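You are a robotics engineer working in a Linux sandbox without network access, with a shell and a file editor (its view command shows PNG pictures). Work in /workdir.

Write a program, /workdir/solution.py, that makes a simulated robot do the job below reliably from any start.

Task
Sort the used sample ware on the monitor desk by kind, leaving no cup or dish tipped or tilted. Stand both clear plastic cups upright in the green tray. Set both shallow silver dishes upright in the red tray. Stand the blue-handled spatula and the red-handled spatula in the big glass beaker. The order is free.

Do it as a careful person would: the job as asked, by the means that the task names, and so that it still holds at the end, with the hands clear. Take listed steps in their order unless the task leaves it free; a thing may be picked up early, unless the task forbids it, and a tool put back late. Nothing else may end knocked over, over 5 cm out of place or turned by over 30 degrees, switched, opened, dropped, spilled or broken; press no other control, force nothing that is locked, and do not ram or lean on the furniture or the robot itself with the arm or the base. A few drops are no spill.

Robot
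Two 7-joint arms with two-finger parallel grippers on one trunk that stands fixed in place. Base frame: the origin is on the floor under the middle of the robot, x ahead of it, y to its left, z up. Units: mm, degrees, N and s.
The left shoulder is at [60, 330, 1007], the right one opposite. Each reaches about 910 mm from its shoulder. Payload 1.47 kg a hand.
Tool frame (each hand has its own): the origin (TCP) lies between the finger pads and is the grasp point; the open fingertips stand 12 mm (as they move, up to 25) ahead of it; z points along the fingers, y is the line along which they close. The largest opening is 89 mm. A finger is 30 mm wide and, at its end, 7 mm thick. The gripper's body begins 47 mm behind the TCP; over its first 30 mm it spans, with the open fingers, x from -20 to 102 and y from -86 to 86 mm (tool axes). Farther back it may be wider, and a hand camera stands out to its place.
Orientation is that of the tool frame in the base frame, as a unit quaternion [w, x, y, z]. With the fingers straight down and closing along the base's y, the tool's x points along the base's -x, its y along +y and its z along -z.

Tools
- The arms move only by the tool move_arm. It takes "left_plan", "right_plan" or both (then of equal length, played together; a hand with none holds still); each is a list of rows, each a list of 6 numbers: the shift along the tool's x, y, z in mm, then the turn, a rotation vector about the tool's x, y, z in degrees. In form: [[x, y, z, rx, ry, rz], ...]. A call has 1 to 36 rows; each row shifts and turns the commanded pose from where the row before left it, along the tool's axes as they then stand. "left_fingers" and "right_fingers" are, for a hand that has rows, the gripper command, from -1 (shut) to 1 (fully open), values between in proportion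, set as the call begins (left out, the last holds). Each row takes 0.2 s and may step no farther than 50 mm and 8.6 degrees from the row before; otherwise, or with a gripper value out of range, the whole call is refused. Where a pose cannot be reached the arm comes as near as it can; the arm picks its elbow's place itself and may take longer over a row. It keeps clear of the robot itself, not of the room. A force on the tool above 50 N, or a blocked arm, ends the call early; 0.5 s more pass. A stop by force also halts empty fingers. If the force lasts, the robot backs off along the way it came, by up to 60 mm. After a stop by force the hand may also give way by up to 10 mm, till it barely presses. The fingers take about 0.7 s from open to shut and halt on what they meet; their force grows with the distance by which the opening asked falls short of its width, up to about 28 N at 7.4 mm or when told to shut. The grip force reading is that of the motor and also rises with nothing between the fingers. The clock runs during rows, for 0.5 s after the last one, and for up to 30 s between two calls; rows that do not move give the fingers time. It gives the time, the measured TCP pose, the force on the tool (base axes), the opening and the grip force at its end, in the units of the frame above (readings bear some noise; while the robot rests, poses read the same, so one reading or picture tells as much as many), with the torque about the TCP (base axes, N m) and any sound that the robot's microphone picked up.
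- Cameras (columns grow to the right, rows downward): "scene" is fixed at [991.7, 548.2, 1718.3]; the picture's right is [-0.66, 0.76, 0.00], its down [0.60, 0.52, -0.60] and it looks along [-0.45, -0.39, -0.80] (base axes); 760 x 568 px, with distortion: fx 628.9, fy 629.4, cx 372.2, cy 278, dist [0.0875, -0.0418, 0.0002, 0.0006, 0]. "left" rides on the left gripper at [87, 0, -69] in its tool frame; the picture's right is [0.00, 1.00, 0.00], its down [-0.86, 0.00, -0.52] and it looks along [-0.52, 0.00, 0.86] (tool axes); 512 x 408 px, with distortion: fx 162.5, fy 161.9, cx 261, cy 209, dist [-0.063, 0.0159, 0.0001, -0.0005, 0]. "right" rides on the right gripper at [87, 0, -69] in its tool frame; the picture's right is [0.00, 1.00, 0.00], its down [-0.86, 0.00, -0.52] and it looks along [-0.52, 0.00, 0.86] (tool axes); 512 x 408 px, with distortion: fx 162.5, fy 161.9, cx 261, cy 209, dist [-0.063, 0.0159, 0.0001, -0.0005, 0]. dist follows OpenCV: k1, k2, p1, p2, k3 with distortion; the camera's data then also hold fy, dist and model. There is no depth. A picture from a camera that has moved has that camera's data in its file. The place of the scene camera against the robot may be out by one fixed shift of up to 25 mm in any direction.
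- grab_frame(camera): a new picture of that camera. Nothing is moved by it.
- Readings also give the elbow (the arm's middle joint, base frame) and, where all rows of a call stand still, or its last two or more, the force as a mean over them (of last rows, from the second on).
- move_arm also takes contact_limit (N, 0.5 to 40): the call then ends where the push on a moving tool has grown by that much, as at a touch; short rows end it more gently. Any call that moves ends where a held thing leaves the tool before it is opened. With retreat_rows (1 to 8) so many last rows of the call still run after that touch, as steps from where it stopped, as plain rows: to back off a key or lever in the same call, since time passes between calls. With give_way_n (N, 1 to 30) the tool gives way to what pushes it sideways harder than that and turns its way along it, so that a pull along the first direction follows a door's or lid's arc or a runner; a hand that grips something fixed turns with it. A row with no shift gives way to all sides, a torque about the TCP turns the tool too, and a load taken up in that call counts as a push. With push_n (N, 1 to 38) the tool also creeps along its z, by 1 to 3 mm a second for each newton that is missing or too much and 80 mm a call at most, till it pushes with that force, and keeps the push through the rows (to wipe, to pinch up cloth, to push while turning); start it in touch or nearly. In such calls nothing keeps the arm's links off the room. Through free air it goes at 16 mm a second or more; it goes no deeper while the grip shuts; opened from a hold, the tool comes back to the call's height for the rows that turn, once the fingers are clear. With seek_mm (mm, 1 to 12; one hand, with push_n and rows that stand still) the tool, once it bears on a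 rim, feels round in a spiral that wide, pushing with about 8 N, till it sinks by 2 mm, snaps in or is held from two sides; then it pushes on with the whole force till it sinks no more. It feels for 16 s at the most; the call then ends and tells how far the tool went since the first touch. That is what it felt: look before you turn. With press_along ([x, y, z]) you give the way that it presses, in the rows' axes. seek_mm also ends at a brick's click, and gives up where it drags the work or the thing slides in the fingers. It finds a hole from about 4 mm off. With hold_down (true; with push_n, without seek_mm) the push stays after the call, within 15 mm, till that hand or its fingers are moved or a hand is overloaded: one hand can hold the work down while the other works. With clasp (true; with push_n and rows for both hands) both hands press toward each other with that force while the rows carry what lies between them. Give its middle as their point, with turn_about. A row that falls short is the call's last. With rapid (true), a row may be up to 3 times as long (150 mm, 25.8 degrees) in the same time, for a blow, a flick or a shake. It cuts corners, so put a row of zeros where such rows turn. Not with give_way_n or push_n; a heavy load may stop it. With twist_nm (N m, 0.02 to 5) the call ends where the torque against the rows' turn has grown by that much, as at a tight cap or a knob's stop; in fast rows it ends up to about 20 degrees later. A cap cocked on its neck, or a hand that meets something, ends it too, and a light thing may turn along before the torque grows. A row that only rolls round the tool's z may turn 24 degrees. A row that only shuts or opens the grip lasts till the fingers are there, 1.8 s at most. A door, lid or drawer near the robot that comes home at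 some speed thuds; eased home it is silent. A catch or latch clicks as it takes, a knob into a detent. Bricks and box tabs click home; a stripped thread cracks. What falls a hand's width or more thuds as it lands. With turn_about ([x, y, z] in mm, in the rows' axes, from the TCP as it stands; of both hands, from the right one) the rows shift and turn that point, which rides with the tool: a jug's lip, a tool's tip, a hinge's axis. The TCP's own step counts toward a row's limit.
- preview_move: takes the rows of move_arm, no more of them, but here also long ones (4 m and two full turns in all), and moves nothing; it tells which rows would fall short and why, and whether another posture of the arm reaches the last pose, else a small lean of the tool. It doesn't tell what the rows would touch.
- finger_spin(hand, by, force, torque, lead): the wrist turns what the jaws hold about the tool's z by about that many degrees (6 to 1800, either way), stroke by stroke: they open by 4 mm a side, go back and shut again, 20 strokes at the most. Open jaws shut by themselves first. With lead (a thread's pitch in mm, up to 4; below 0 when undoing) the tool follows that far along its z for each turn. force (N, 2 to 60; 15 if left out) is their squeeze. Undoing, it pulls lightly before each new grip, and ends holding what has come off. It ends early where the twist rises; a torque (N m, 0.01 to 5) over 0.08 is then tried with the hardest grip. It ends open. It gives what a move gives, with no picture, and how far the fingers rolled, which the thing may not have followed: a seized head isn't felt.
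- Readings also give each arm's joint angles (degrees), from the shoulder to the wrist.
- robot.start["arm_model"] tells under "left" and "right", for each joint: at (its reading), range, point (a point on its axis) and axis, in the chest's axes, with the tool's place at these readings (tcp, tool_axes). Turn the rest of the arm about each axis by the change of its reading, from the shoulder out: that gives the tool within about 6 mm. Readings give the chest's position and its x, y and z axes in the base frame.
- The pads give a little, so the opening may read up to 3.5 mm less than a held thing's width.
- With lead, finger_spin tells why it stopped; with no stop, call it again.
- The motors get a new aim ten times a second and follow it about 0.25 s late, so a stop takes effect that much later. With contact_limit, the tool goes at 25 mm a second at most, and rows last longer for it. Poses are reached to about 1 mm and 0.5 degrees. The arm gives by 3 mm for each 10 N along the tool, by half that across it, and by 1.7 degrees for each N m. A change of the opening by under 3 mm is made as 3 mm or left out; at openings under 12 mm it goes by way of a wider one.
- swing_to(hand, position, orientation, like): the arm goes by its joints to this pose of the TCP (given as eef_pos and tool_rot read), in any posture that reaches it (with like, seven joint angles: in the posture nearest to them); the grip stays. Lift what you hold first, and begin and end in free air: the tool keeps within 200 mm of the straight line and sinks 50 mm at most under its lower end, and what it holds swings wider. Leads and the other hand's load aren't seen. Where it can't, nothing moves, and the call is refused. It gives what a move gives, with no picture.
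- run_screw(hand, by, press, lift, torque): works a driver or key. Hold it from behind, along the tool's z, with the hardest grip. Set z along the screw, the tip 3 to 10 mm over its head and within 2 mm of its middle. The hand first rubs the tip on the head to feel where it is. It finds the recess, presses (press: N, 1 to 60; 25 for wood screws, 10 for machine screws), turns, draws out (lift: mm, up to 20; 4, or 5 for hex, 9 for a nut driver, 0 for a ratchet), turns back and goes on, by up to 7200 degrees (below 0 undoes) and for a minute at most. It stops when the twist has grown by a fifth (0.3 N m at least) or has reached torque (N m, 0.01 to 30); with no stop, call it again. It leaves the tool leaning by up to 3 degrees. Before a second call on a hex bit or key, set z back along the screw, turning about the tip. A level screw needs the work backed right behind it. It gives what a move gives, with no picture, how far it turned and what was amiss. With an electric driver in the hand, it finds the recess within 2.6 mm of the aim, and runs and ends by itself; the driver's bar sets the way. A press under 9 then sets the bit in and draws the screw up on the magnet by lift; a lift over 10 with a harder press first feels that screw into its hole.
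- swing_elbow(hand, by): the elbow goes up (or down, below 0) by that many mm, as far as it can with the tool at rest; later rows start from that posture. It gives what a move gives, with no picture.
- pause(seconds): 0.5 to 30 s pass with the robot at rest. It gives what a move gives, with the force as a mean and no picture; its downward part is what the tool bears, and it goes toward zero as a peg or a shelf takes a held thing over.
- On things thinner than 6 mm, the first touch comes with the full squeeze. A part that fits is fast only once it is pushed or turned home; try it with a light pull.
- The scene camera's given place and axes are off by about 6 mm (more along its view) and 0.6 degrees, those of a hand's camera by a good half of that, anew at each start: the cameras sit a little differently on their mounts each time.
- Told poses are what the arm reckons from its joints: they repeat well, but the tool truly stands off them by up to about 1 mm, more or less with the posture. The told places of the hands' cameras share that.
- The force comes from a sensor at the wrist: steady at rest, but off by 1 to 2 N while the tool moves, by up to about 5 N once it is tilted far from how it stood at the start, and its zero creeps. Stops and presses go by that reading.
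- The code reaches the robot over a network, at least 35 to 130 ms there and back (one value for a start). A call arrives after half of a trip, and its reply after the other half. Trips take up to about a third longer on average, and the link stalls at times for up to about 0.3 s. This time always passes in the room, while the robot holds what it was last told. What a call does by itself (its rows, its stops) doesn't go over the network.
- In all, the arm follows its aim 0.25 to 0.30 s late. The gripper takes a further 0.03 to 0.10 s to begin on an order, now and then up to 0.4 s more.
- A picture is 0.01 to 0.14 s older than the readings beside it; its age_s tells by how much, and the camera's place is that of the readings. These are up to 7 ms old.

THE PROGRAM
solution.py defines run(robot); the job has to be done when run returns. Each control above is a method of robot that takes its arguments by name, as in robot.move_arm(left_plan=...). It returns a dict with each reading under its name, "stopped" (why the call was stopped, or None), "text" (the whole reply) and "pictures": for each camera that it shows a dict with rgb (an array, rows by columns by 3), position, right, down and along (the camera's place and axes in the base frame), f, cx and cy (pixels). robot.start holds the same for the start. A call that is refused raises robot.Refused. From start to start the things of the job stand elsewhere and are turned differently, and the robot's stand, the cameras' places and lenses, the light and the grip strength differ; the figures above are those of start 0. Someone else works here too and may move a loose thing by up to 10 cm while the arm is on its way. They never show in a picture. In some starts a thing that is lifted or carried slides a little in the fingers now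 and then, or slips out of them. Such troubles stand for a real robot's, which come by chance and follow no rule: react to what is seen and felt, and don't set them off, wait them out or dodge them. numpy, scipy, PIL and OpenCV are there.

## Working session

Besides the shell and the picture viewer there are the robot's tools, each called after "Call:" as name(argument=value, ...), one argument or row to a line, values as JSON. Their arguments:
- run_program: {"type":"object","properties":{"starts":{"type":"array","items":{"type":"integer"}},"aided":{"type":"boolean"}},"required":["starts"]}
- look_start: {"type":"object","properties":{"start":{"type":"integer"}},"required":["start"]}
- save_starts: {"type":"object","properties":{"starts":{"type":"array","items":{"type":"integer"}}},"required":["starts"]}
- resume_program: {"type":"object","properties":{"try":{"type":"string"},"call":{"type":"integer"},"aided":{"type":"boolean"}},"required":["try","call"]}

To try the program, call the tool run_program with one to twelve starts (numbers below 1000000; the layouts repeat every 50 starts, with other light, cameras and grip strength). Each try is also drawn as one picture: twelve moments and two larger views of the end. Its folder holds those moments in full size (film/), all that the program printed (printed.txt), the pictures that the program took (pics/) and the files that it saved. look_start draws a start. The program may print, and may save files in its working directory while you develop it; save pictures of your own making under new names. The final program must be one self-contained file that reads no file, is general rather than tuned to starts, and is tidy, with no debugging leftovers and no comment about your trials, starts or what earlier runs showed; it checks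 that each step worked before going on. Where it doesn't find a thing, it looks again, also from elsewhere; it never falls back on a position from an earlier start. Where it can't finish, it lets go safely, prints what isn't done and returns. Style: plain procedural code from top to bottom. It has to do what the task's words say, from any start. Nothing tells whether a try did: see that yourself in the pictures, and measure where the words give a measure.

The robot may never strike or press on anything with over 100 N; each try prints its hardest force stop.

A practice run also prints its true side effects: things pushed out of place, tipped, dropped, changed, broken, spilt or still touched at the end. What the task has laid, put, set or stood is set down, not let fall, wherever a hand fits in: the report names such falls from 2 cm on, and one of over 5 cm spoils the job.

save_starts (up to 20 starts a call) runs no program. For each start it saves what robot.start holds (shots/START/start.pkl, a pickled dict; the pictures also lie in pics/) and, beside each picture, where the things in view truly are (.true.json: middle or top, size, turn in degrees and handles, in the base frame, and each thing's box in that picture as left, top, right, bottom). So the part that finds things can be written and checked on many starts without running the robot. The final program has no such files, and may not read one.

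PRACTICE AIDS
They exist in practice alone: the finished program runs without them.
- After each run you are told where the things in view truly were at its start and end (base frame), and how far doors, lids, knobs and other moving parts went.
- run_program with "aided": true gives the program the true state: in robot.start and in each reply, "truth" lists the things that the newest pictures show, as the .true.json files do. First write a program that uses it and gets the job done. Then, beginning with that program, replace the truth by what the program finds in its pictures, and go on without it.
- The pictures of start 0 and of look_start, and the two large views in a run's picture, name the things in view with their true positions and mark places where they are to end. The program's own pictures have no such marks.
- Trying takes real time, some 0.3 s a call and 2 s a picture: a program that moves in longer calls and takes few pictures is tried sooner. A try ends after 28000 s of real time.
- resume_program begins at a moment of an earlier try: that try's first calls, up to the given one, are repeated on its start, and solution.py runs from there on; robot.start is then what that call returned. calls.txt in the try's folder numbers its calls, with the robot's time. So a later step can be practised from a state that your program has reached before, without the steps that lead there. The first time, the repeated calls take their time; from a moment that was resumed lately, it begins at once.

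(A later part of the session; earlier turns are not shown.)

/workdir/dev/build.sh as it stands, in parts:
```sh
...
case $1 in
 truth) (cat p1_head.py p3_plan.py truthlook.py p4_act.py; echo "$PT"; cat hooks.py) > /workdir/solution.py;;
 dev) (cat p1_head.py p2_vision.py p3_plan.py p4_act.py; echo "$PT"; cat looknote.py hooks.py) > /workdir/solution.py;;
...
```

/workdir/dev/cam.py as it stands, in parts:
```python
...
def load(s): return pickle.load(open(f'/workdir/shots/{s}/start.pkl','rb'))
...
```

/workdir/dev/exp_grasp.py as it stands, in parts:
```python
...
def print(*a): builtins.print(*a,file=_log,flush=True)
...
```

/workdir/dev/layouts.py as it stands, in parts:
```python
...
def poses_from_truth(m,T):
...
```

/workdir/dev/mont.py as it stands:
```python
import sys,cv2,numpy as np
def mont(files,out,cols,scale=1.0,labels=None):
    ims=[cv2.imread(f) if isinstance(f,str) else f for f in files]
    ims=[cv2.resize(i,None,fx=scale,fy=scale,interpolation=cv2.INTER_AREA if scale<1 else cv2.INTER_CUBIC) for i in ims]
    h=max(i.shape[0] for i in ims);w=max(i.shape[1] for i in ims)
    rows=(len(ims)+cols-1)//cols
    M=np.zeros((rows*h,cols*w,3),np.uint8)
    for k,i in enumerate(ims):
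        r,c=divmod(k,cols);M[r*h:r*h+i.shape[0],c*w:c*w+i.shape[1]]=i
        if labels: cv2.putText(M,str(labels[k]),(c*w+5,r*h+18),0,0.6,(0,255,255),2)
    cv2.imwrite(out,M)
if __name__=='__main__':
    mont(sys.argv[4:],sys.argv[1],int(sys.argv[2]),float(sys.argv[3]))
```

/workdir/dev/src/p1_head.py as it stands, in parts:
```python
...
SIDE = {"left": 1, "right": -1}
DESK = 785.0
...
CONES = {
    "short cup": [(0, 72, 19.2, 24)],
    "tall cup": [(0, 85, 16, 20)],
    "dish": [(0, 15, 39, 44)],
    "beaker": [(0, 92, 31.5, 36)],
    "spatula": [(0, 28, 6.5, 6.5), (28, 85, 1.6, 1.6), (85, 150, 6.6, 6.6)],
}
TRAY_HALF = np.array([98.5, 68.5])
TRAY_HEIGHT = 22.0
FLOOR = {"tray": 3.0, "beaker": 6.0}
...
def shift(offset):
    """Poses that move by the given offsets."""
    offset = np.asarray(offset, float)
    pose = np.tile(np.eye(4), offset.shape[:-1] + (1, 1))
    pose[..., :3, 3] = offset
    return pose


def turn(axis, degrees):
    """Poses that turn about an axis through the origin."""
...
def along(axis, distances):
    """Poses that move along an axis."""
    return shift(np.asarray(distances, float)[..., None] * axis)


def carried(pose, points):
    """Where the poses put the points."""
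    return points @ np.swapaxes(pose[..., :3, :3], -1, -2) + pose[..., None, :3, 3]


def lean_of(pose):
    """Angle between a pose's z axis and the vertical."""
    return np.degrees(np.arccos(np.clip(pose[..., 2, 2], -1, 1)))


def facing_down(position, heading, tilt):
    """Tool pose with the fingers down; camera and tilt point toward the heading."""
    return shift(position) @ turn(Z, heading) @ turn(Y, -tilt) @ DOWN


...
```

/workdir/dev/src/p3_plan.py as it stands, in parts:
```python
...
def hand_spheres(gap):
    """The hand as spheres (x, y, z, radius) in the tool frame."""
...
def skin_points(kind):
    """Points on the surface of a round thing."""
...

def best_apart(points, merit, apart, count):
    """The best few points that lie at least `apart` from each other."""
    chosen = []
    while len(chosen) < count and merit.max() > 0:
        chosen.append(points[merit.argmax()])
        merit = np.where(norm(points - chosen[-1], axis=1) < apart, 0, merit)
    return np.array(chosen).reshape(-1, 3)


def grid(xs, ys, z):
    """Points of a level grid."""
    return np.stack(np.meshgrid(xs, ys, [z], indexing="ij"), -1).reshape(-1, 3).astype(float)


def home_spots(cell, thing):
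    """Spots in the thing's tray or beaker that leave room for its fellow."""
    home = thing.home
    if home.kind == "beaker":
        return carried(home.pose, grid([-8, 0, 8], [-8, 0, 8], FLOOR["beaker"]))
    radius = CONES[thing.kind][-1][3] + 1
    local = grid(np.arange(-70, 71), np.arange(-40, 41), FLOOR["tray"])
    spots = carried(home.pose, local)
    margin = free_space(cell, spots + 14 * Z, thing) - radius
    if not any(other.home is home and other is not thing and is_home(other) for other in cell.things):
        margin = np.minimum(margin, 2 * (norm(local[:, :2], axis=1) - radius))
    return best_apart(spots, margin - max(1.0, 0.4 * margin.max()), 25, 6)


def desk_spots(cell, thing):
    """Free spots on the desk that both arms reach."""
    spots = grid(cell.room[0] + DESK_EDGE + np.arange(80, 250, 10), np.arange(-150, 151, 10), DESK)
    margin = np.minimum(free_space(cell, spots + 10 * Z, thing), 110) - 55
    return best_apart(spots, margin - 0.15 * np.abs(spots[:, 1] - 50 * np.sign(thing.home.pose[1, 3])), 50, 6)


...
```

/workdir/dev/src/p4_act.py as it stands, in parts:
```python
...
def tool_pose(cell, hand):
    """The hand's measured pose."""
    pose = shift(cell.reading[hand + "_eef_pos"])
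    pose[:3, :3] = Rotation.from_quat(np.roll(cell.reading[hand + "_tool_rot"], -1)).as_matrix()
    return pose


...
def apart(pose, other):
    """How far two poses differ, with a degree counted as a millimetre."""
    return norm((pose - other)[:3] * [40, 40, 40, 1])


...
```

```bash
cd /workdir/dev/src; cat > p2_vision.py <<'E'
# ---------------------------------------------------------------- matching models to pictures

def pixels(view, points):
    """Picture columns and rows of points, and the points in the camera's frame."""
    seen = (points - view.camera[:3, 3]).astype(np.float32) @ view.camera[:3, :3].astype(np.float32)
    depth = np.maximum(seen[..., 2], 1)
    x, y = seen[..., 0] / depth, seen[..., 1] / depth
    square = np.minimum(x * x + y * y, 9)
    bend = 1 + square * (view.k1 + square * view.k2)
    return x * bend * view.fx + view.cx, y * bend * view.fy + view.cy, seen


def edge_field(rgb):
    """Edges as doubled directions, scaled so that faint ones count nearly as much as strong ones."""
    grey = np.log(cv2.GaussianBlur(rgb @ np.float32([0.3, 0.5, 0.2]), (0, 0), 0.8) + 25)
    tint = np.log(cv2.GaussianBlur(rgb, (0, 0), 1.2) + 25)
    field, energy = 0, 0
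    for layer in (grey, 0.6 * (tint[..., 0] - tint[..., 1]), 0.4 * (tint[..., 2] - tint[..., 1])):
        slope = cv2.Scharr(layer, cv2.CV_32F, 1, 0) + 1j * cv2.Scharr(layer, cv2.CV_32F, 0, 1)
        field, energy = field + slope * slope, energy + np.abs(slope) ** 2
    grain = np.median(energy[grey > np.percentile(grey, 65)])
    field = field / (0.5 * energy + cv2.GaussianBlur(energy, (0, 0), 2.0) + 5 * grain + 1e-3)
    return np.dstack([field.real, field.imag]).astype(np.float32)


def colour_maps(rgb):
    """How surely each pixel is red, green or blue. The gripper's grey body gives the white point."""
    white = np.median(rgb[355:400, 200:320], axis=(0, 1)) + 5
    balanced = cv2.GaussianBlur(rgb, (0, 0), 0.8) * (white.mean() / white)
    maps = {}
    for i, (name, (low, high)) in enumerate(COLOURS.items()):
        lead = (balanced[..., i] - np.delete(balanced, i, 2).max(2)) / (balanced.max(2) + 25)
        maps[name] = np.clip((lead - low) / (high - low), 0, 1).astype(np.float32)
    return maps


def blot_out(view, points):
    """Mark the part of the picture that these points span as hidden."""
    columns, rows, _ = pixels(view, points)
    hull = cv2.convexHull(np.c_[columns, rows].clip(-2000, 2000).round().astype(np.int32))
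    cv2.fillConvexPoly(view.open, hull, 0)
    cv2.polylines(view.open, [hull], True, 0, 5)


def take_view(cell, hand):
    """A picture from the hand's camera, prepared for matching."""
    picture = cell.robot.grab_frame(camera=hand)["pictures"][hand]
    rgb = picture["rgb"].astype(np.float32)
    told = shift(picture["position"])
    told[:3, :3] = np.transpose([picture["right"], picture["down"], picture["along"]])
    view = SimpleNamespace(hand=hand, told=told, camera=told @ cell.mounts[hand], colours=colour_maps(rgb),
                           fx=float(picture["f"]), fy=float(picture["fy"]), cx=float(picture["cx"]),
                           cy=float(picture["cy"]), k1=float(picture["dist"][0]), k2=float(picture["dist"][1]))
    view.open = 1 - cv2.erode(np.float32(rgb.min(2) > 243), np.ones((7, 7)))
    view.open[:2] = view.open[BODY_ROW:] = view.open[:, :2] = view.open[:, -2:] = 0
    spheres = hand_spheres(cell.reading[hand + "_finger_gap"])
    for x, y, z, radius in spheres[spheres[:, 3] < 10]:
        corners = [x, y, z] + radius * grid([-1, 1], [-1, 1], [-1, 1])
        blot_out(view, carried(tool_pose(cell, hand), np.r_[corners, corners + [0, np.sign(y) * 4, -14]]))
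    fine = edge_field(rgb)
    view.edges = {"fine": fine, "coarse": 1.6 * cv2.GaussianBlur(fine, (0, 0), 1.8)}
    return view


def line_points(ends):
    """Points and directions along straight lines, given by their two ends."""
    ends = np.array(ends, float)
    share = (np.arange(8)[:, None] + 0.5) / 8
    points = ends[:, :1] + share * (ends[:, 1:] - ends[:, :1])
    return points.reshape(-1, 3), np.repeat(ends[:, 1] - ends[:, 0], 8, 0)


def outline(kind, eyes):
    """Points, directions and weights of the edges that a thing shows to eyes given in its frame."""
    if kind == "room":
        return *line_points(LANDMARKS), np.ones((len(eyes), 8 * len(LANDMARKS)))
    if kind == "tray":
        corners = np.array([[1, 1], [1, -1], [-1, -1], [-1, 1], [1, 1]]) * TRAY_HALF
        points, directions = line_points([[(*a, z), (*b, z)] for z in (TRAY_HEIGHT, 1)
                                          for a, b in zip(corners, corners[1:])])
        outward = np.cross(Z, directions)
        facing = eyes @ outward.T > (points * outward).sum(1)
        return points, directions, np.where(points[:, 2] > 1, np.where(facing, 0.3, 1), facing)
    parts = []
    bearing = np.arctan2(eyes[:, 1:2], eyes[:, :1])
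    for (z0, z1, r0, r1), (top_near, top_far, foot_near, foot_far, flank) in zip(CONES[kind], EDGES[kind]):
        slope = (r1 - r0) / (z1 - z0)
        front = np.arccos(np.clip((r0 + slope * (eyes[:, 2:] - z0)) / norm(eyes[:, :2] + 1e-6, axis=1)[:, None], -1, 1))
        ring = np.linspace(-np.pi, np.pi, 2 * int(3 + r1 / 3), endpoint=False)
        for z, radius, near, far in ((z1, r1, top_near, top_far), (z0, r0, foot_near, foot_far)):
            if near + far > 0:
                x, y = np.cos(bearing + ring), np.sin(bearing + ring)
                parts.append((radius * x, radius * y, z, -y, x, 0, np.where(np.abs(ring) < front, near, far)))
        if flank > 0:
            share = np.tile(np.arange(0.5, 7) / 7, 2)
            angle = bearing + front * np.repeat([1, -1], 7)
            x, y, radius = np.cos(angle), np.sin(angle), r0 + share * (r1 - r0)
            parts.append((radius * x, radius * y, z0 + share * (z1 - z0), slope * x, slope * y, 1,
                          flank * np.sin(front)))
    table = np.concatenate([np.stack(np.broadcast_arrays(*part), -1) for part in parts], 1)
    return table[..., :3], table[..., 3:6], table[..., 6]


def paint_points(kind):
    """Points that bear a thing's colour, and points just beside it that do not."""
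    if kind == "tray":
        rim = line_points([[(-90, y, 20), (90, y, 20)] for y in (-62, 62)]
                          + [[(x, -60, 20), (x, 60, 20)] for x in (-92, 92)])[0]
        return rim, rim * [1.4, 1.6, 0]
    handle = grid([0], [0], np.linspace(90, 145, 6))
    return handle, np.r_[handle[1::2] + 17 * Y, handle[1::2] - 17 * Y, [[0, 0, 72], [0, 0, 165]]]


def lookup(image, columns, rows):
    """Values of an image between its pixels; zero outside it."""
    return cv2.remap(image, columns, rows, cv2.INTER_LINEAR)


def evidence(view, thing, poses, level):
    """For each pose: how well the visible part of the thing fits the picture, and its share."""
    eyes = ((view.camera[:3, 3] - poses[:, None, :3, 3]) @ poses[:, :3, :3])[:, 0]
    points, directions, weights = outline(thing.kind, eyes)
    columns, rows, seen = pixels(view, carried(poses, points))
    along_edge = directions @ (np.swapaxes(poses[:, :3, :3], 1, 2) @ view.camera[:3, :3])
    slant = along_edge[..., :2] * seen[..., 2:] - seen[..., :2] * along_edge[..., 2:]
    x, y, field = slant[..., 0], slant[..., 1], lookup(view.edges[level], columns, rows)
    agreement = (field[..., 0] * (y * y - x * x) - field[..., 1] * 2 * x * y) / (x * x + y * y + 1e-6)
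    visible = weights * lookup(view.open, columns, rows)
    fit = (agreement * visible).sum(1) / (visible.sum(1) + 1e-6)
    share = visible.sum(1) / weights.sum(1)
    if thing.colour:
        means = []
        for points in paint_points(thing.kind):
            columns, rows, _ = pixels(view, carried(poses, points))
            visible = lookup(view.open, columns, rows)
            means.append((lookup(view.colours[thing.colour], columns, rows) * visible).sum(1) / (visible.sum(1) + 0.5))
        fit = 0.7 * fit + 0.7 * (means[0] - means[1]) - 0.35
    return fit, share


def middle(thing, poses):
    """Where the middle of the thing lies in these poses."""
    height = CONES[thing.kind][-1][1] if thing.kind in CONES else 0
    return poses[..., :3, 3] + poses[..., :3, 2] * height / 2


def score(views, thing, poses, level="fine"):
    """How well each pose fits the views together. Near views count most; unseen poses score nothing."""
    total, weight = np.zeros(len(poses)), np.full(len(poses), 0.12)
    centres = middle(thing, poses)
    for view in views:
        seen = (centres - view.camera[:3, 3]) @ view.camera[:3, :3]
        reach = norm(seen, axis=1)
        within = np.flatnonzero((reach < 650) & (seen[:, 2] > 0.25 * reach) | (thing.kind == "room"))
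        for first in range(0, len(within), 4000):
            some = within[first:first + 4000]
            fit, share = evidence(view, thing, poses[some], level)
            trust = share ** 2 * (1 if thing.kind == "room" else np.minimum(1, (330 / reach[some]) ** 2))
            total[some] += trust * fit
            weight[some] += trust
    return total / weight


def polish(rate, pose, pivot, freedoms, sizes, reluctance=0.0):
    """Climb to the best-rated pose near this one, by shifts (X, Y, Z) and turns about the pivot frame."""
    steps = np.stack(np.meshgrid(*[[0, -1, 1]] * len(freedoms)), -1).reshape(-1, len(freedoms))
    best = np.zeros(len(freedoms))
    for size in sizes:
        for _ in range(3):
            amounts = best + size * steps
            change = amounts @ freedoms
            poses = pivot @ shift(change[:, :3]) @ turn(change[:, 3:], 1.0) @ inv(pivot) @ pose
            ratings = rate(poses)
            choice = np.argmax(ratings - reluctance * norm(amounts, axis=1))
            best = amounts[choice]
            if choice == 0:
                break
    return poses[choice], ratings[choice]


def refit(views, thing, pose, sizes=(2, 1, 0.4), level="fine"):
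    """Polish the pose of a thing that rests on the desk, in a tray or in the beaker."""
    freedoms = np.eye(6)[[0, 1]]
    if thing.kind == "spatula" and lean_of(pose) < 60:
        freedoms = np.eye(6)[[0, 1, 3, 4]]
    elif thing.kind == "tray" or lean_of(pose) > 60:
        freedoms = np.eye(6)[[0, 1, 5]] * [1, 1, 1, 1, 1, 0.7]
    return polish(lambda poses: score(views, thing, poses, level), pose, shift(middle(thing, pose)),
                  freedoms, sizes, 0.002)


def floor_at(cell, points):
    """Height of the desk, or of a tray's floor, under the points."""
    floor = np.full(len(points), DESK)
    for tray in cell.things:
        if tray.kind == "tray" and tray.pose is not None:
            floor[(np.abs(carried(inv(tray.pose), points)[:, :2]) < TRAY_HALF).all(1)] += FLOOR["tray"]
    return floor


def stances(thing):
    """The ways in which a thing may rest over the origin, the likeliest first."""
    if thing.kind == "tray":
        return [turn(Z, np.arange(0, 180, 10))]
    if thing.kind == "spatula":
        return [turn(Z, np.arange(0, 360, 10)) @ along(Z, 6) @ turn(Y, 90) @ along(Z, -117)]
    _, height, r0, r1 = CONES[thing.kind][0]
    tipped = along(Z, (r0 + r1) / 2) @ turn(Y, 90 - np.degrees((r1 - r0) / height)) @ along(Z, -height / 2)
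    return [np.eye(4)[None]] + [turn(Z, np.arange(0, 360, 10)) @ tipped] * ("cup" in thing.kind)


def candidates(cell, views, thing, low, high):
    """Arrays of poses in which the thing might be, within a rectangle of the desk."""
    nearest = min(view.camera[2, 3] for view in views) - DESK
    step = np.clip(nearest / 45, 3.5, 6) * (2 if thing.kind == "tray" else 1)
    spots = grid(np.arange(low[0], high[0], step), np.arange(low[1], high[1], step), [DESK])
    if thing.kind != "tray":
        spots[:, 2] = floor_at(cell, spots)
    for other in cell.things:
        if other is not thing and other.pose is not None and other.kind not in ("tray", "spatula"):
            spots = spots[norm((spots - middle(other, other.pose))[:, :2], axis=1) > 15 + CONES[other.kind][0][2]]
    if thing.colour:
        painted = 0
        for view in views:
            columns, rows, _ = pixels(view, (spots + 6 * Z)[:, None])
            spread = cv2.dilate(view.colours[thing.colour], np.ones((51, 51) if thing.kind == "tray" else (3, 3)))
            painted = painted + lookup(spread, columns, rows)[:, 0]
        spots = spots[painted > 0.5]
    if thing.kind == "spatula" and thing.home.pose is not None:
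        leaning = turn(Z, np.arange(0, 360, 8))[:, None, None] @ along(X, [-28, -14, 0, 14])[:, None]
        yield (thing.home.pose @ along(Z, FLOOR["beaker"]) @ leaning @ turn(Y, np.arange(8, 40, 5))).reshape(-1, 4, 4)
    for stance in stances(thing):
        yield (shift(spots)[:, None] @ stance).reshape(-1, 4, 4)


def search(cell, views, thing, low, high, level="fine"):
    """The best pose of the thing within a rectangle of the desk, and its score."""
    found = [(None, 0.0)]
    for poses in candidates(cell, views, thing, low, high):
        if len(poses) == 0 or found[0][1] > SURE:
            continue
        ratings = score(views, thing, poses, "coarse")
        places = np.c_[middle(thing, poses), 25 * poses[:, :3, 2]]
        for i in best_apart(places, ratings - 0.5 * ratings.max(), 15, 5):
            pose, rating = refit(views, thing, poses[i], (3, 1.5), "coarse")
            found.append(refit(views, thing, pose) if level == "fine" else (pose, rating))
        found.sort(key=lambda match: -match[1])
    return found[0]


E
python - <<'E'
p='p1_head.py';s=open(p).read()
s=s.replace("TRAY_HALF =","""# How much each cone's edges count in a picture: near and far half of its top, of its foot, its flanks.
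EDGES = {
    "short cup": [(0.5, 1, 0.8, 0, 1)],
    "tall cup": [(0.5, 1, 0.8, 0, 1)],
    "dish": [(1, 1, 0, 0.7, 0)],
    "beaker": [(0.5, 1, 0.8, 0, 1)],
    "spatula": [(0, 0, 0, 0, 0.4), (0, 0, 0, 0, 0.5), (0.4, 0.4, 0.4, 0.4, 1)],
}
TRAY_HALF =""",1)
s=s.replace("HOVER = ","""# Edges of the furniture by which that shift is found: desk, monitor foot, screen and tester.
LANDMARKS = [
    [(441, -500, 785), (441, 50, 785)], [(441, 50, 785), (441, 600, 785)],
    [(849, 290, 792), (849, 480, 792)], [(852, 270, 790), (920, 270, 790)], [(852, 500, 790), (920, 500, 790)],
    [(600, -491, 797), (780, -491, 797)],
]

# Lead of a colour over the other two at which a pixel begins to count, and counts fully.
COLOURS = {"red": (0.10, 0.25), "green": (0.04, 0.10), "blue": (0.08, 0.20)}
BODY_ROW = 318
SEEN, SURE = 0.36, 0.5

HOVER = """,1)
open(p,'w').write(s)
p='p3_plan.py';s=open(p).read()
a=s.index('def best_apart');b=s.index('def home_spots')
s=s[:a]+s[b:]
s=s.replace('grid([-8, 0, 8], [-8, 0, 8], FLOOR["beaker"])','grid([-8, 0, 8], [-8, 0, 8], [FLOOR["beaker"]])').replace('np.arange(-40, 41), FLOOR["tray"])','np.arange(-40, 41), [FLOOR["tray"]])').replace("np.arange(-150, 151, 10), DESK)","np.arange(-150, 151, 10), [DESK])")
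s=s.replace("return best_apart(spots, margin - max(1.0, 0.4 * margin.max()), 25, 6)","return spots[best_apart(spots, margin - max(1.0, 0.4 * margin.max()), 25, 6)]")
s=s.replace("return best_apart(spots, margin - 0.15 * np.abs(spots[:, 1] - 50 * np.sign(thing.home.pose[1, 3])), 50, 6)","return spots[best_apart(spots, margin - 0.15 * np.abs(spots[:, 1] - 50 * np.sign(thing.home.pose[1, 3])), 50, 6)]")
open(p,'w').write(s)
p='p1_head.py';s=open(p).read()
s=s.replace("def facing_down",'''def grid(xs, ys, zs):
    """All points with these coordinates."""
    return np.stack(np.meshgrid(xs, ys, zs, indexing="ij"), -1).reshape(-1, 3).astype(float)


def best_apart(points, merit, spacing, count):
    """Indices of the few points of highest positive merit that keep a spacing from each other."""
    chosen = []
    while len(chosen) < count and merit.max() > 0:
        chosen.append(merit.argmax())
        merit = np.where(norm(points - points[chosen[-1]], axis=1) < spacing, 0, merit)
    return chosen


def facing_down''',1)
open(p,'w').write(s)
E
cat > ../vt.py <<'E'
"offline harness for vision"
import sys,time,types,pickle,numpy as np,cv2,os
sys.path.insert(0,'/workdir/dev')
from layouts import poses_from_truth
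from mont import mont
m=types.ModuleType('m');exec(compile(''.join(open(f'/workdir/dev/src/{f}.py').read() for f in('p1_head','p2_vision','p3_plan','p4_act')),'/tmp/all.py','exec'),m.__dict__)
open('/tmp/all.py','w').write(''.join(open(f'/workdir/dev/src/{f}.py').read() for f in('p1_head','p2_vision','p3_plan','p4_act')))
np.set_printoptions(suppress=True,precision=1,linewidth=200)
NS=types.SimpleNamespace
def newcell():
    cell=NS(room=np.zeros(3),things=[],mounts={h:np.eye(4) for h in m.SIDE},random=np.random.default_rng(1));by={}
    for n,k,c,h in m.THINGS:
        t=NS(name=n,kind=k,colour=c,home=by.get(h),pose=None,grasp=None,views=[],tries=0,last=None);by[n]=t;cell.things.append(t)
    return cell
def feed(cell,p):
    cell.reading=p['rep'];cell.robot=NS(grab_frame=lambda camera:{'pictures':{camera:p['pic']}})
def view(cell,p):
    feed(cell,p);v=m.take_view(cell,p['cam']);v.rgb=p['pic']['rgb'];return v
def loadrun(d): return pickle.load(open(f'/workdir/runs/{d}/pics.pkl','rb'))['pics']
def err(t,T):
    "distance to the nearest true thing of that kind"
    if t.pose is None: return None
    P,_=poses_from_truth(m,T);L=P.get(t.name if t.kind=='tray' else t.kind,[])
    if not L: return np.nan
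    d=[np.linalg.norm((m.middle(t,t.pose)-m.middle(t,p))[:2]) for p in L];return min(d)
def draw(v,items,k=2):
    im=v.rgb[:,:,::-1].astype(np.float32);im=(255*(im/255)**0.8*(0.6+0.4*v.open[...,None])).astype(np.uint8);im=cv2.resize(im,None,fx=k,fy=k,interpolation=cv2.INTER_CUBIC)
    for t,pose,col in items:
        if pose is None: continue
        P,D,W=m.outline(t.kind,m.carried(np.linalg.inv(pose),v.camera[None,:3,3]))
        u,w,_=m.pixels(v,m.carried(pose[None],P))
        for a,b,c in zip(u[0],w[0],W[0]):
            if c>0.05 and abs(a)<999 and abs(b)<999: cv2.circle(im,(int((a*k+(k-1)/2)*8),int((b*k+(k-1)/2)*8)),7,col,-1,cv2.LINE_AA,3)
    return im
E
cat > /tmp/t1.py <<'E'
import sys; sys.path.insert(0,'/workdir/dev')
from vt import *
for s in map(int,sys.argv[1:]):
    pics=loadrun(f'010_start{s}');cell=newcell();V=[view(cell,p) for p in pics[:8]];T=sum([p['truth'] for p in pics[:8]],[]);o=[];t0=time.time()
    for t in cell.things:
        t1=time.time();t.pose,sc=m.search(cell,V,t,(390,-620),(830,720),'coarse');o.append(f'{t.name[:7]} {sc:.2f} e{err(t,T):.0f} {time.time()-t1:.0f}s')
    print(s,' | '.join(o),flush=True)
E
cd /workdir; export OMP_NUM_THREADS=1 OPENBLAS_NUM_THREADS=1; (python /tmp/t1.py 1 2 3 > /tmp/a.txt 2>&1 &); python /tmp/t1.py 4 5 6; sleep 5; cat /tmp/a.txt
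```

```text
4 green t 0.92 e2 5s | red tra 0.95 e2 4s | beaker 0.56 e1 3s | tall cu 0.70 e4 2s | short c 0.67 e3 2s | first d 0.67 e1 2s | second  0.62 e2 3s | red spa 0.63 e2 8s | blue sp 0.58 e2 1s
5 green t 0.83 e2 3s | red tra 0.90 e2 4s | beaker 0.54 e6 3s | tall cu 0.66 e2 3s | short c 0.65 e3 2s | first d 0.69 e2 2s | second  0.64 e2 2s | red spa 0.66 e2 7s | blue sp 0.67 e2 1s
6 green t 0.85 e2 2s | red tra 0.86 e2 3s | beaker 0.61 e2 3s | tall cu 0.55 e2 3s | short c 0.66 e0 3s | first d 0.65 e2 3s | second  0.60 e3 2s | red spa 0.58 e1 7s | blue sp 0.51 e1 1s
1 green t 0.85 e0 6s | red tra 0.87 e4 4s | beaker 0.57 e2 3s | tall cu 0.57 e1 2s | short c 0.58 e2 2s | first d 0.66 e3 2s | second  0.57 e2 3s | red spa 0.50 e1 9s | blue sp 0.57 e1 1s
2 green t 0.88 e4 4s | red tra 0.90 e1 3s | beaker 0.59 e4 3s | tall cu 0.66 e3 2s | short c 0.62 e3 3s | first d 0.64 e4 2s | second  0.63 e5 2s | red spa 0.67 e2 6s | blue sp 0.62 e3 1s
3 green t 0.84 e3 2s | red tra 0.86 e5 4s | beaker 0.54 e0 3s | tall cu 0.66 e4 2s | short c 0.56 e1 2s | first d 0.67 e6 3s | second  0.62 e7 3s | red spa 0.64 e4 7s | blue sp 0.58 e6 1s
```

```bash
cd /workdir/dev/src; cat >> p2_vision.py <<'E'
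def calibrate(cell, views):
    """Correct each camera's place on its hand, and the things' poses, till the views agree."""
    known = [thing for thing in cell.things if thing.pose is not None]
    for level, size in (("coarse", 2), ("coarse", 1), ("fine", 1), ("fine", 0.5), ("fine", 0.5)):
        for hand in SIDE:
            own = [view for view in views if view.hand == hand]

            def rate(mounts):
                return sum((score([view], thing, view.camera @ inv(view.told @ mounts) @ thing.pose, level)
                            for view in own for thing in known), np.zeros(len(mounts)))

            cell.mounts[hand] = polish(rate, cell.mounts[hand], np.eye(4), np.eye(6)[:3], (size, size / 2))[0]
            for view in own:
                view.camera = view.told @ cell.mounts[hand]
        for thing in known:
            thing.pose = refit(views, thing, thing.pose, (size, size / 2), level)[0]


def find_room(cell, views):
    """Find how the desk and its furniture are shifted against the robot."""
    room = SimpleNamespace(kind="room", colour=None)
    poses = shift(grid(np.arange(-120, 121, 4), np.arange(-200, 201, 4), [0]))
    cell.room = poses[score(views, room, poses, "coarse").argmax(), :3, 3]


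def find_things(cell, views, level):
    """Confirm each thing where it was last seen, or else search the whole desk for it."""
    for thing in cell.things:
        if thing.pose is not None:
            thing.pose, rating = refit(views, thing, thing.pose)
            thing.pose = thing.pose if rating > SEEN else None
    for thing in cell.things:
        if thing.pose is None:
            pose, rating = search(cell, views, thing, cell.room + WORK_AREA[0], cell.room + WORK_AREA[1], level)
            thing.pose = pose if rating > SEEN else None
        thing.views, thing.in_doubt = [], thing.pose is None


def track(cell, view, thing):
    """Update a thing from a new view: refine its pose, follow it if it was moved, or doubt it."""
    centre = middle(thing, thing.pose)
    if evidence(view, thing, thing.pose[None], "fine")[1] < 0.5 or norm(centre - view.camera[:3, 3]) > 420:
        return
    pose, rating = refit([view], thing, thing.pose)
    if rating < SURE:
        moved, better = search(cell, [view], thing, centre - 125, centre + 125)
        if better > max(SEEN, rating + 0.1):
            pose, rating = moved, better
    thing.in_doubt = rating < GONE or thing.in_doubt and rating < SEEN
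    if rating > SEEN:
        thing.views = [view] + (thing.views[:2] if apart(pose, thing.pose) < 5 else [])
        thing.pose = refit(thing.views, thing, pose, (0.8, 0.4))[0]


def track_held(view, thing, tool):
    """Update how the held thing sits between the fingers."""
    freedoms = np.eye(6)[[0, 2, 4, 3] if thing.kind == "dish" else [0, 2, 4]]
    thing.pose = polish(lambda poses: score([view], thing, poses), tool @ inv(thing.grasp),
                        tool @ along(Z, 15), freedoms, (4, 2, 1), 0.012)[0]
    thing.grasp = inv(thing.pose) @ tool
    blot_out(view, carried(thing.pose, skin_points(thing.kind)))


E
python - <<'E'
p='p1_head.py';s=open(p).read()
s=s.replace("SEEN, SURE = 0.36, 0.5","GONE, SEEN, SURE = 0.2, 0.36, 0.5\nWORK_AREA = np.array([[435, -560, 0], [850, 740, 0]])")
open(p,'w').write(s)
E
sed -i 's/tries=0,last=None/tries=0,in_doubt=False/' ../vt.py
cat > /tmp/t2.py <<'E'
import sys; sys.path.insert(0,'/workdir/dev')
from vt import *
cal=pickle.load(open('/workdir/dev/calib.pkl','rb'))
for s in map(int,sys.argv[1:]):
    pics=loadrun(f'010_start{s}');cell=newcell();V=[view(cell,p) for p in pics[:8]];T=sum([p['truth'] for p in pics[:8]],[]);o=[];t0=time.time()
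    m.find_room(cell,V);m.find_things(cell,V,'coarse');m.calibrate(cell,V);m.find_things(cell,V,'fine')
    for t in cell.things: o.append(f'{m.score(V,t,t.pose[None])[0]:.2f}/{err(t,T):.1f}' if t.pose is not None else 'None')
    _,room=poses_from_truth(m,T)
    print(s,cell.room[:2],room,*o,*[cell.mounts[h][:3,3]-cal.get((s,h),np.zeros(6))[:3] for h in m.SIDE],f'{time.time()-t0:.0f}s',flush=True)
    pickle.dump((cell.mounts,cell.room,[t.pose for t in cell.things]),open(f'/tmp/cal{s}.pkl','wb'))
E
cd /workdir; export OMP_NUM_THREADS=1 OPENBLAS_NUM_THREADS=1; (python /tmp/t2.py 1 2 3 4 5 6 > /tmp/a.txt 2>&1 &); python /tmp/t2.py 7 8 9 10 11 12; sleep 15; cat /tmp/a.txt
```

```text
7 [0. 0.] [0. 0. 0.] 0.75/1.9 0.87/1.8 0.55/1.8 0.65/1.9 0.73/2.0 0.62/2.1 0.53/1.5 0.68/1.2 0.67/1.5 [ 4.4 -1.3 -2.2] [-1.3  1.7 -1. ] 80s
8 [0. 0.] [0. 0. 0.] 0.83/1.8 0.86/1.1 0.63/1.3 0.70/1.0 0.66/1.6 0.68/0.4 0.52/0.8 0.63/0.5 0.62/1.4 [ 2.2 -1.2 -1.5] [-0.3  0.  -1. ] 28s
9 [  0. -48.] [  0. -50.   0.] 0.88/0.2 0.86/2.9 0.57/0.7 0.81/1.8 0.80/1.5 0.66/0.4 0.55/2.9 0.71/1.8 0.71/1.3 [-1.4  0.3  0. ] [ 0.1  2.7 -1.2] 29s
10 [   0. -100.] [   0. -100.    0.] 0.84/1.5 0.89/1.5 0.64/2.3 0.67/3.4 0.70/2.8 0.59/1.8 0.50/3.2 0.70/1.7 0.66/2.0 [ 4.3 -0.3 -3.8] [2.7 2.1 0.5] 29s
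11 [-4.  4.] [0. 0. 0.] 0.80/0.7 0.91/0.5 0.63/1.2 0.71/0.6 0.72/1.5 0.66/1.0 0.56/0.6 0.70/0.2 0.68/0.8 [-1.7  0.3  1. ] [-0.2  0.8  0.4] 28s
12 [  0. -48.] [  0. -50.   0.] 0.90/1.3 0.92/1.7 0.73/1.1 0.80/1.3 0.74/1.0 0.67/0.4 0.52/2.6 0.74/0.3 0.71/1.5 [ 5.   1.8 -0.8] [ 1.8  0.  -3.5] 22s
1 [ -4. -96.] [   0. -100.    0.] 0.85/1.7 0.86/0.9 0.72/1.0 0.76/0.9 0.81/0.7 0.70/1.0 0.53/1.0 0.61/0.5 0.66/0.4 [ 1.2 -1.1 -0.9] [0.3 3.3 0.1] 26s
2 [ 4. -8.] [0. 0. 0.] 0.87/2.5 0.86/1.0 0.66/1.8 0.81/1.1 0.80/1.7 0.53/1.9 0.65/0.5 0.70/0.7 0.69/1.8 [ 0.1 -0.2 -0.5] [ 1.2 -0.2  1.2] 26s
3 [0. 0.] [0. 0. 0.] 0.85/1.9 0.78/2.9 0.66/1.0 0.75/1.5 0.75/0.8 0.71/2.0 0.55/2.2 0.69/1.9 0.67/2.1 [-1.8  0.6  0.5] [ 3.3 -1.3  1.7] 27s
4 [   0. -100.] [   0. -100.    0.] 0.88/1.5 0.90/2.3 0.63/0.2 0.75/2.0 0.74/1.0 0.62/1.0 0.46/2.1 0.68/0.8 0.64/0.9 [ 1.1  3.4 -0.3] [0.6 2.6 0. ] 29s
5 [0. 0.] [0. 0. 0.] 0.92/1.8 0.90/0.6 0.64/2.2 0.81/1.1 0.81/1.2 0.72/0.6 0.58/1.6 0.70/0.7 0.71/1.5 [-0.   0.4 -1. ] [ 1.7 -0.2 -0.2] 30s
6 [0. 0.] [0. 0. 0.] 0.88/1.8 0.85/0.9 0.70/1.5 0.75/0.2 0.81/0.7 0.67/1.0 0.52/2.1 0.64/1.2 0.64/0.7 [-0.1  1.9 -0.1] [0.2 3.2 0.1] 26s
```

```bash
cd /workdir/dev; ls -la . src; cat build.sh; cat src/p1_head.py
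```

```text
.:
total 7120
drwxr-xr-x 3 agent agent    4096 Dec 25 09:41 .
drwxr-xr-x 7 agent agent    4096 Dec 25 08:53 ..
-rw-r--r-- 1 agent agent    2653 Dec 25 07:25 base.py
-rwxr-xr-x 1 agent agent     544 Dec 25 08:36 build.sh
-rw-r--r-- 1 agent agent    2149 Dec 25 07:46 calib.pkl
-rw-r--r-- 1 agent agent    1884 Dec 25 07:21 cam.py
-rw-r--r-- 1 agent agent    6396 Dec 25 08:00 exp_grasp.py
-rw-r--r-- 1 agent agent    1954 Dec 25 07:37 exp_head.py
-rw-r--r-- 1 agent agent    1614 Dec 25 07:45 fitdims.py
-rw-r--r-- 1 agent agent    1427 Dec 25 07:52 furn.py
-rw-r--r-- 1 agent agent    1271 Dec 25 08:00 layouts.py
-rw-r--r-- 1 agent agent 1916908 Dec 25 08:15 m0.png
-rw-r--r-- 1 agent agent 3139911 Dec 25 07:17 m1.png
-rw-r--r-- 1 agent agent     709 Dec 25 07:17 mont.py
-rw-r--r-- 1 agent agent    2811 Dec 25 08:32 plantest.py
drwxr-xr-x 2 agent agent    4096 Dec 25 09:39 src
-rw-r--r-- 1 agent agent    4241 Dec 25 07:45 vis0.py
-rw-r--r-- 1 agent agent    2043 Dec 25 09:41 vt.py
-rw-r--r-- 1 agent agent 2154617 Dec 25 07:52 z.png

src:
total 64
drwxr-xr-x 2 agent agent  4096 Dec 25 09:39 .
drwxr-xr-x 3 agent agent  4096 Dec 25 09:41 ..
-rw-r--r-- 1 agent agent  3634 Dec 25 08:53 hooks.py
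-rw-r--r-- 1 agent agent  7858 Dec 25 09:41 p1_head.py
-rw-r--r-- 1 agent agent 16209 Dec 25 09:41 p2_vision.py
-rw-r--r-- 1 agent agent 11604 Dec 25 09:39 p3_plan.py
-rw-r--r-- 1 agent agent  9078 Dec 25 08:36 p4_act.py
-rw-r--r-- 1 agent agent  1259 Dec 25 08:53 truthlook.py
#!/bin/bash
# build.sh truth|dev|final
cd /workdir/dev/src
PT=$(sed -n '/^def poses_from_truth/,$p' ../layouts.py)
case $1 in
 truth) (cat p1_head.py p3_plan.py truthlook.py p4_act.py; echo "$PT"; cat hooks.py) > /workdir/solution.py;;
 dev) (cat p1_head.py p2_vision.py p3_plan.py p4_act.py; echo "$PT"; cat looknote.py hooks.py) > /workdir/solution.py;;
 final) cat p1_head.py p2_vision.py p3_plan.py p4_act.py > /workdir/solution.py;;
esac
python -m py_compile /workdir/solution.py && wc -l /workdir/solution.py; rm -rf /workdir/__pycache__
"""Sort the sample ware: cups into the green tray, dishes into the red tray, spatulas into the beaker.

Things are found by matching their outlines and colours to the hand cameras' pictures. Every grasp,
carry and set-down is chosen against a model of the desk, and looked at again before and after.
Units are mm and degrees. A pose is a 4 x 4 matrix; most functions take whole arrays of them.
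"""
from types import SimpleNamespace

import cv2
import numpy as np
from numpy.linalg import inv, norm
from scipy.spatial.transform import Rotation

X, Y, Z = np.eye(3)
DOWN = np.diag([1.0, -1.0, -1.0, 1.0])
SIDE = {"left": 1, "right": -1}
DESK = 785.0
DESK_EDGE = 441.0

# Round things are stacks of cones along their z axis: (from z, to z, radius there, radius there).
CONES = {
    "short cup": [(0, 72, 19.2, 24)],
    "tall cup": [(0, 85, 16, 20)],
    "dish": [(0, 15, 39, 44)],
    "beaker": [(0, 92, 31.5, 36)],
    "spatula": [(0, 28, 6.5, 6.5), (28, 85, 1.6, 1.6), (85, 150, 6.6, 6.6)],
}
# How much each cone's edges count in a picture: near and far half of its top, of its foot, its flanks.
EDGES = {
    "short cup": [(0.5, 1, 0.8, 0, 1)],
    "tall cup": [(0.5, 1, 0.8, 0, 1)],
    "dish": [(1, 1, 0, 0.7, 0)],
    "beaker": [(0.5, 1, 0.8, 0, 1)],
    "spatula": [(0, 0, 0, 0, 0.4), (0, 0, 0, 0, 0.5), (0.4, 0.4, 0.4, 0.4, 1)],
}
TRAY_HALF = np.array([98.5, 68.5])
TRAY_HEIGHT = 22.0
FLOOR = {"tray": 3.0, "beaker": 6.0}

# Name, kind, colour and where it belongs.
THINGS = [
    ("green tray", "tray", "green", None),
    ("red tray", "tray", "red", None),
    ("beaker", "beaker", None, None),
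    ("tall cup", "tall cup", None, "green tray"),
    ("short cup", "short cup", None, "green tray"),
    ("first dish", "dish", None, "red tray"),
    ("second dish", "dish", None, "red tray"),
    ("red spatula", "spatula", "red", "beaker"),
    ("blue spatula", "spatula", "blue", "beaker"),
]

# Finger gaps: to come in with, to ask for, the least and most that mean "held", and to let go with.
GAPS = {
    "short cup": (78, 40, 41, 52, 68),
    "tall cup": (70, 32, 33, 44, 60),
    "dish": (22, 0, 1.8, 11, 15),
    "spatula": (36, 0, 8, 19, 30),
}

# Boxes round the furniture (low corner, high corner), before the room's shift against the robot.
FURNITURE = np.array([
    [[820, -15, 885], [1100, 785, 1400]],      # monitor
    [[835, -400, 700], [1100, 800, 825]],      # its foot and the cables
    [[555, -1000, 700], [1100, -482, 920]],    # base of the melt flow tester
    [[660, -1000, 700], [1100, -580, 1500]],   # its tower
    [[150, -270, 0], [258, 190, 1045]],        # top of the chair's back
    [[150, -290, 0], [310, 210, 900]],         # its lower part
    [[150, 590, 0], [345, 1100, 1055]],        # second chair
], float)

# Edges of the furniture by which that shift is found: desk, monitor foot, screen and tester.
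LANDMARKS = [
    [(441, -500, 785), (441, 50, 785)], [(441, 50, 785), (441, 600, 785)],
    [(849, 290, 792), (849, 480, 792)], [(852, 270, 790), (920, 270, 790)], [(852, 500, 790), (920, 500, 790)],
    [(600, -491, 797), (780, -491, 797)],
]

# Lead of a colour over the other two at which a pixel begins to count, and counts fully.
COLOURS = {"red": (0.10, 0.25), "green": (0.04, 0.10), "blue": (0.08, 0.20)}
BODY_ROW = 318
GONE, SEEN, SURE = 0.2, 0.36, 0.5
WORK_AREA = np.array([[435, -560, 0], [850, 740, 0]])

HOVER = 110.0
CARRY_HEIGHTS = (38.0, 65.0, 120.0, 170.0)
SPATULA_LEAN = 18.0


# ---------------------------------------------------------------- poses and the arms' joints

def shift(offset):
    """Poses that move by the given offsets."""
    offset = np.asarray(offset, float)
    pose = np.tile(np.eye(4), offset.shape[:-1] + (1, 1))
    pose[..., :3, 3] = offset
    return pose


def turn(axis, degrees):
    """Poses that turn about an axis through the origin."""
    vector = np.asarray(degrees, float)[..., None] * axis
    pose = shift(np.zeros_like(vector))
    matrix = Rotation.from_rotvec(vector.reshape(-1, 3), degrees=True).as_matrix()
    pose[..., :3, :3] = matrix.reshape(vector.shape + (3,))
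    return pose


def along(axis, distances):
    """Poses that move along an axis."""
    return shift(np.asarray(distances, float)[..., None] * axis)


def carried(pose, points):
    """Where the poses put the points."""
    return points @ np.swapaxes(pose[..., :3, :3], -1, -2) + pose[..., None, :3, 3]


def lean_of(pose):
    """Angle between a pose's z axis and the vertical."""
    return np.degrees(np.arccos(np.clip(pose[..., 2, 2], -1, 1)))


def grid(xs, ys, zs):
    """All points with these coordinates."""
    return np.stack(np.meshgrid(xs, ys, zs, indexing="ij"), -1).reshape(-1, 3).astype(float)


def best_apart(points, merit, spacing, count):
    """Indices of the few points of highest positive merit that keep a spacing from each other."""
    chosen = []
    while len(chosen) < count and merit.max() > 0:
        chosen.append(merit.argmax())
        merit = np.where(norm(points - points[chosen[-1]], axis=1) < spacing, 0, merit)
    return chosen


def facing_down(position, heading, tilt):
    """Tool pose with the fingers down; camera and tilt point toward the heading."""
    return shift(position) @ turn(Z, heading) @ turn(Y, -tilt) @ DOWN


def read_arm(start, hand):
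    """The arm's joint axes and tool in the base frame, at the joint angles `at`."""
    model = {key: np.array(value, float) for key, value in start["arm_model"][hand].items()}
    chest = np.array(start["chest position"], float)
    tool = shift(chest + model["tcp"])
    tool[:3, :3] = model["tool_axes"].T
    return SimpleNamespace(side=SIDE[hand], at=model["at"], limits=model["range"].T, tool=tool,
                           points=chest + model["point"],
                           axes=model["axis"] / norm(model["axis"], axis=1, keepdims=True))


def forward(arm, joints):
    """Tool poses for rows of joint angles, with a point on and the direction of each joint's axis."""
    chain = shift(np.zeros((len(joints), 3)))
    points, axes = [], []
    for point, axis, angle in zip(arm.points, arm.axes, (joints - arm.at).T):
        points.append(chain[:, :3, :3] @ point + chain[:, :3, 3])
        axes.append(chain[:, :3, :3] @ axis)
        chain = chain @ (shift(point) @ turn(axis, angle) @ shift(-point))
    return chain @ arm.tool, np.stack(points, 1), np.stack(axes, 1)


def solve(arm, tools, joints, rounds, elbow_pull=0.0):
    """Joint angles for the tool poses by least motion from `joints`, and the miss that is left."""
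    for _ in range(rounds):
        now, points, axes = forward(arm, joints)
        miss = np.c_[(tools - now)[:, :3, 3] / 300,
                     np.cross(now[:, :3, :3], tools[:, :3, :3], axis=1).sum(2) / 2]
        effect = np.concatenate([np.cross(axes, now[:, None, :3, 3] - points) / 300, axes], 2)
        pull = -elbow_pull * np.radians(joints) * (np.arange(7) == 2)
        wanted = miss[..., None] - effect.transpose(0, 2, 1) @ pull[..., None]
        weights = np.linalg.solve(effect.transpose(0, 2, 1) @ effect + 1e-3 * np.eye(6), wanted)
        step = pull + (effect @ weights)[..., 0]
        step /= np.maximum(1, np.abs(step).max(1, keepdims=True) / 0.4)
        joints = np.clip(joints + np.degrees(step), *arm.limits)
    return joints, norm((tools - now)[:, :3] * [300, 300, 300, 1], axis=(1, 2))


def posture(arm, tools):
    """Elbow-up joint angles for the tool poses."""
    reach = tools[:, :3, 3] - arm.points[0]
    bearing = np.degrees(np.arctan2(reach[:, 1], reach[:, 0]))
    heading = np.degrees(np.arctan2(tools[:, 1, 0], tools[:, 0, 0]))
    joints = np.tile([0.0, 0, 0, 100, 0, 80, 0], (len(tools), 1))
    joints[:, 0] = -arm.side * bearing
    joints[:, 6] = arm.side * ((heading - bearing + 180) % 360 - 180)
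    return solve(arm, tools, solve(arm, tools, joints, 16, 0.2)[0], 4)[0]
```

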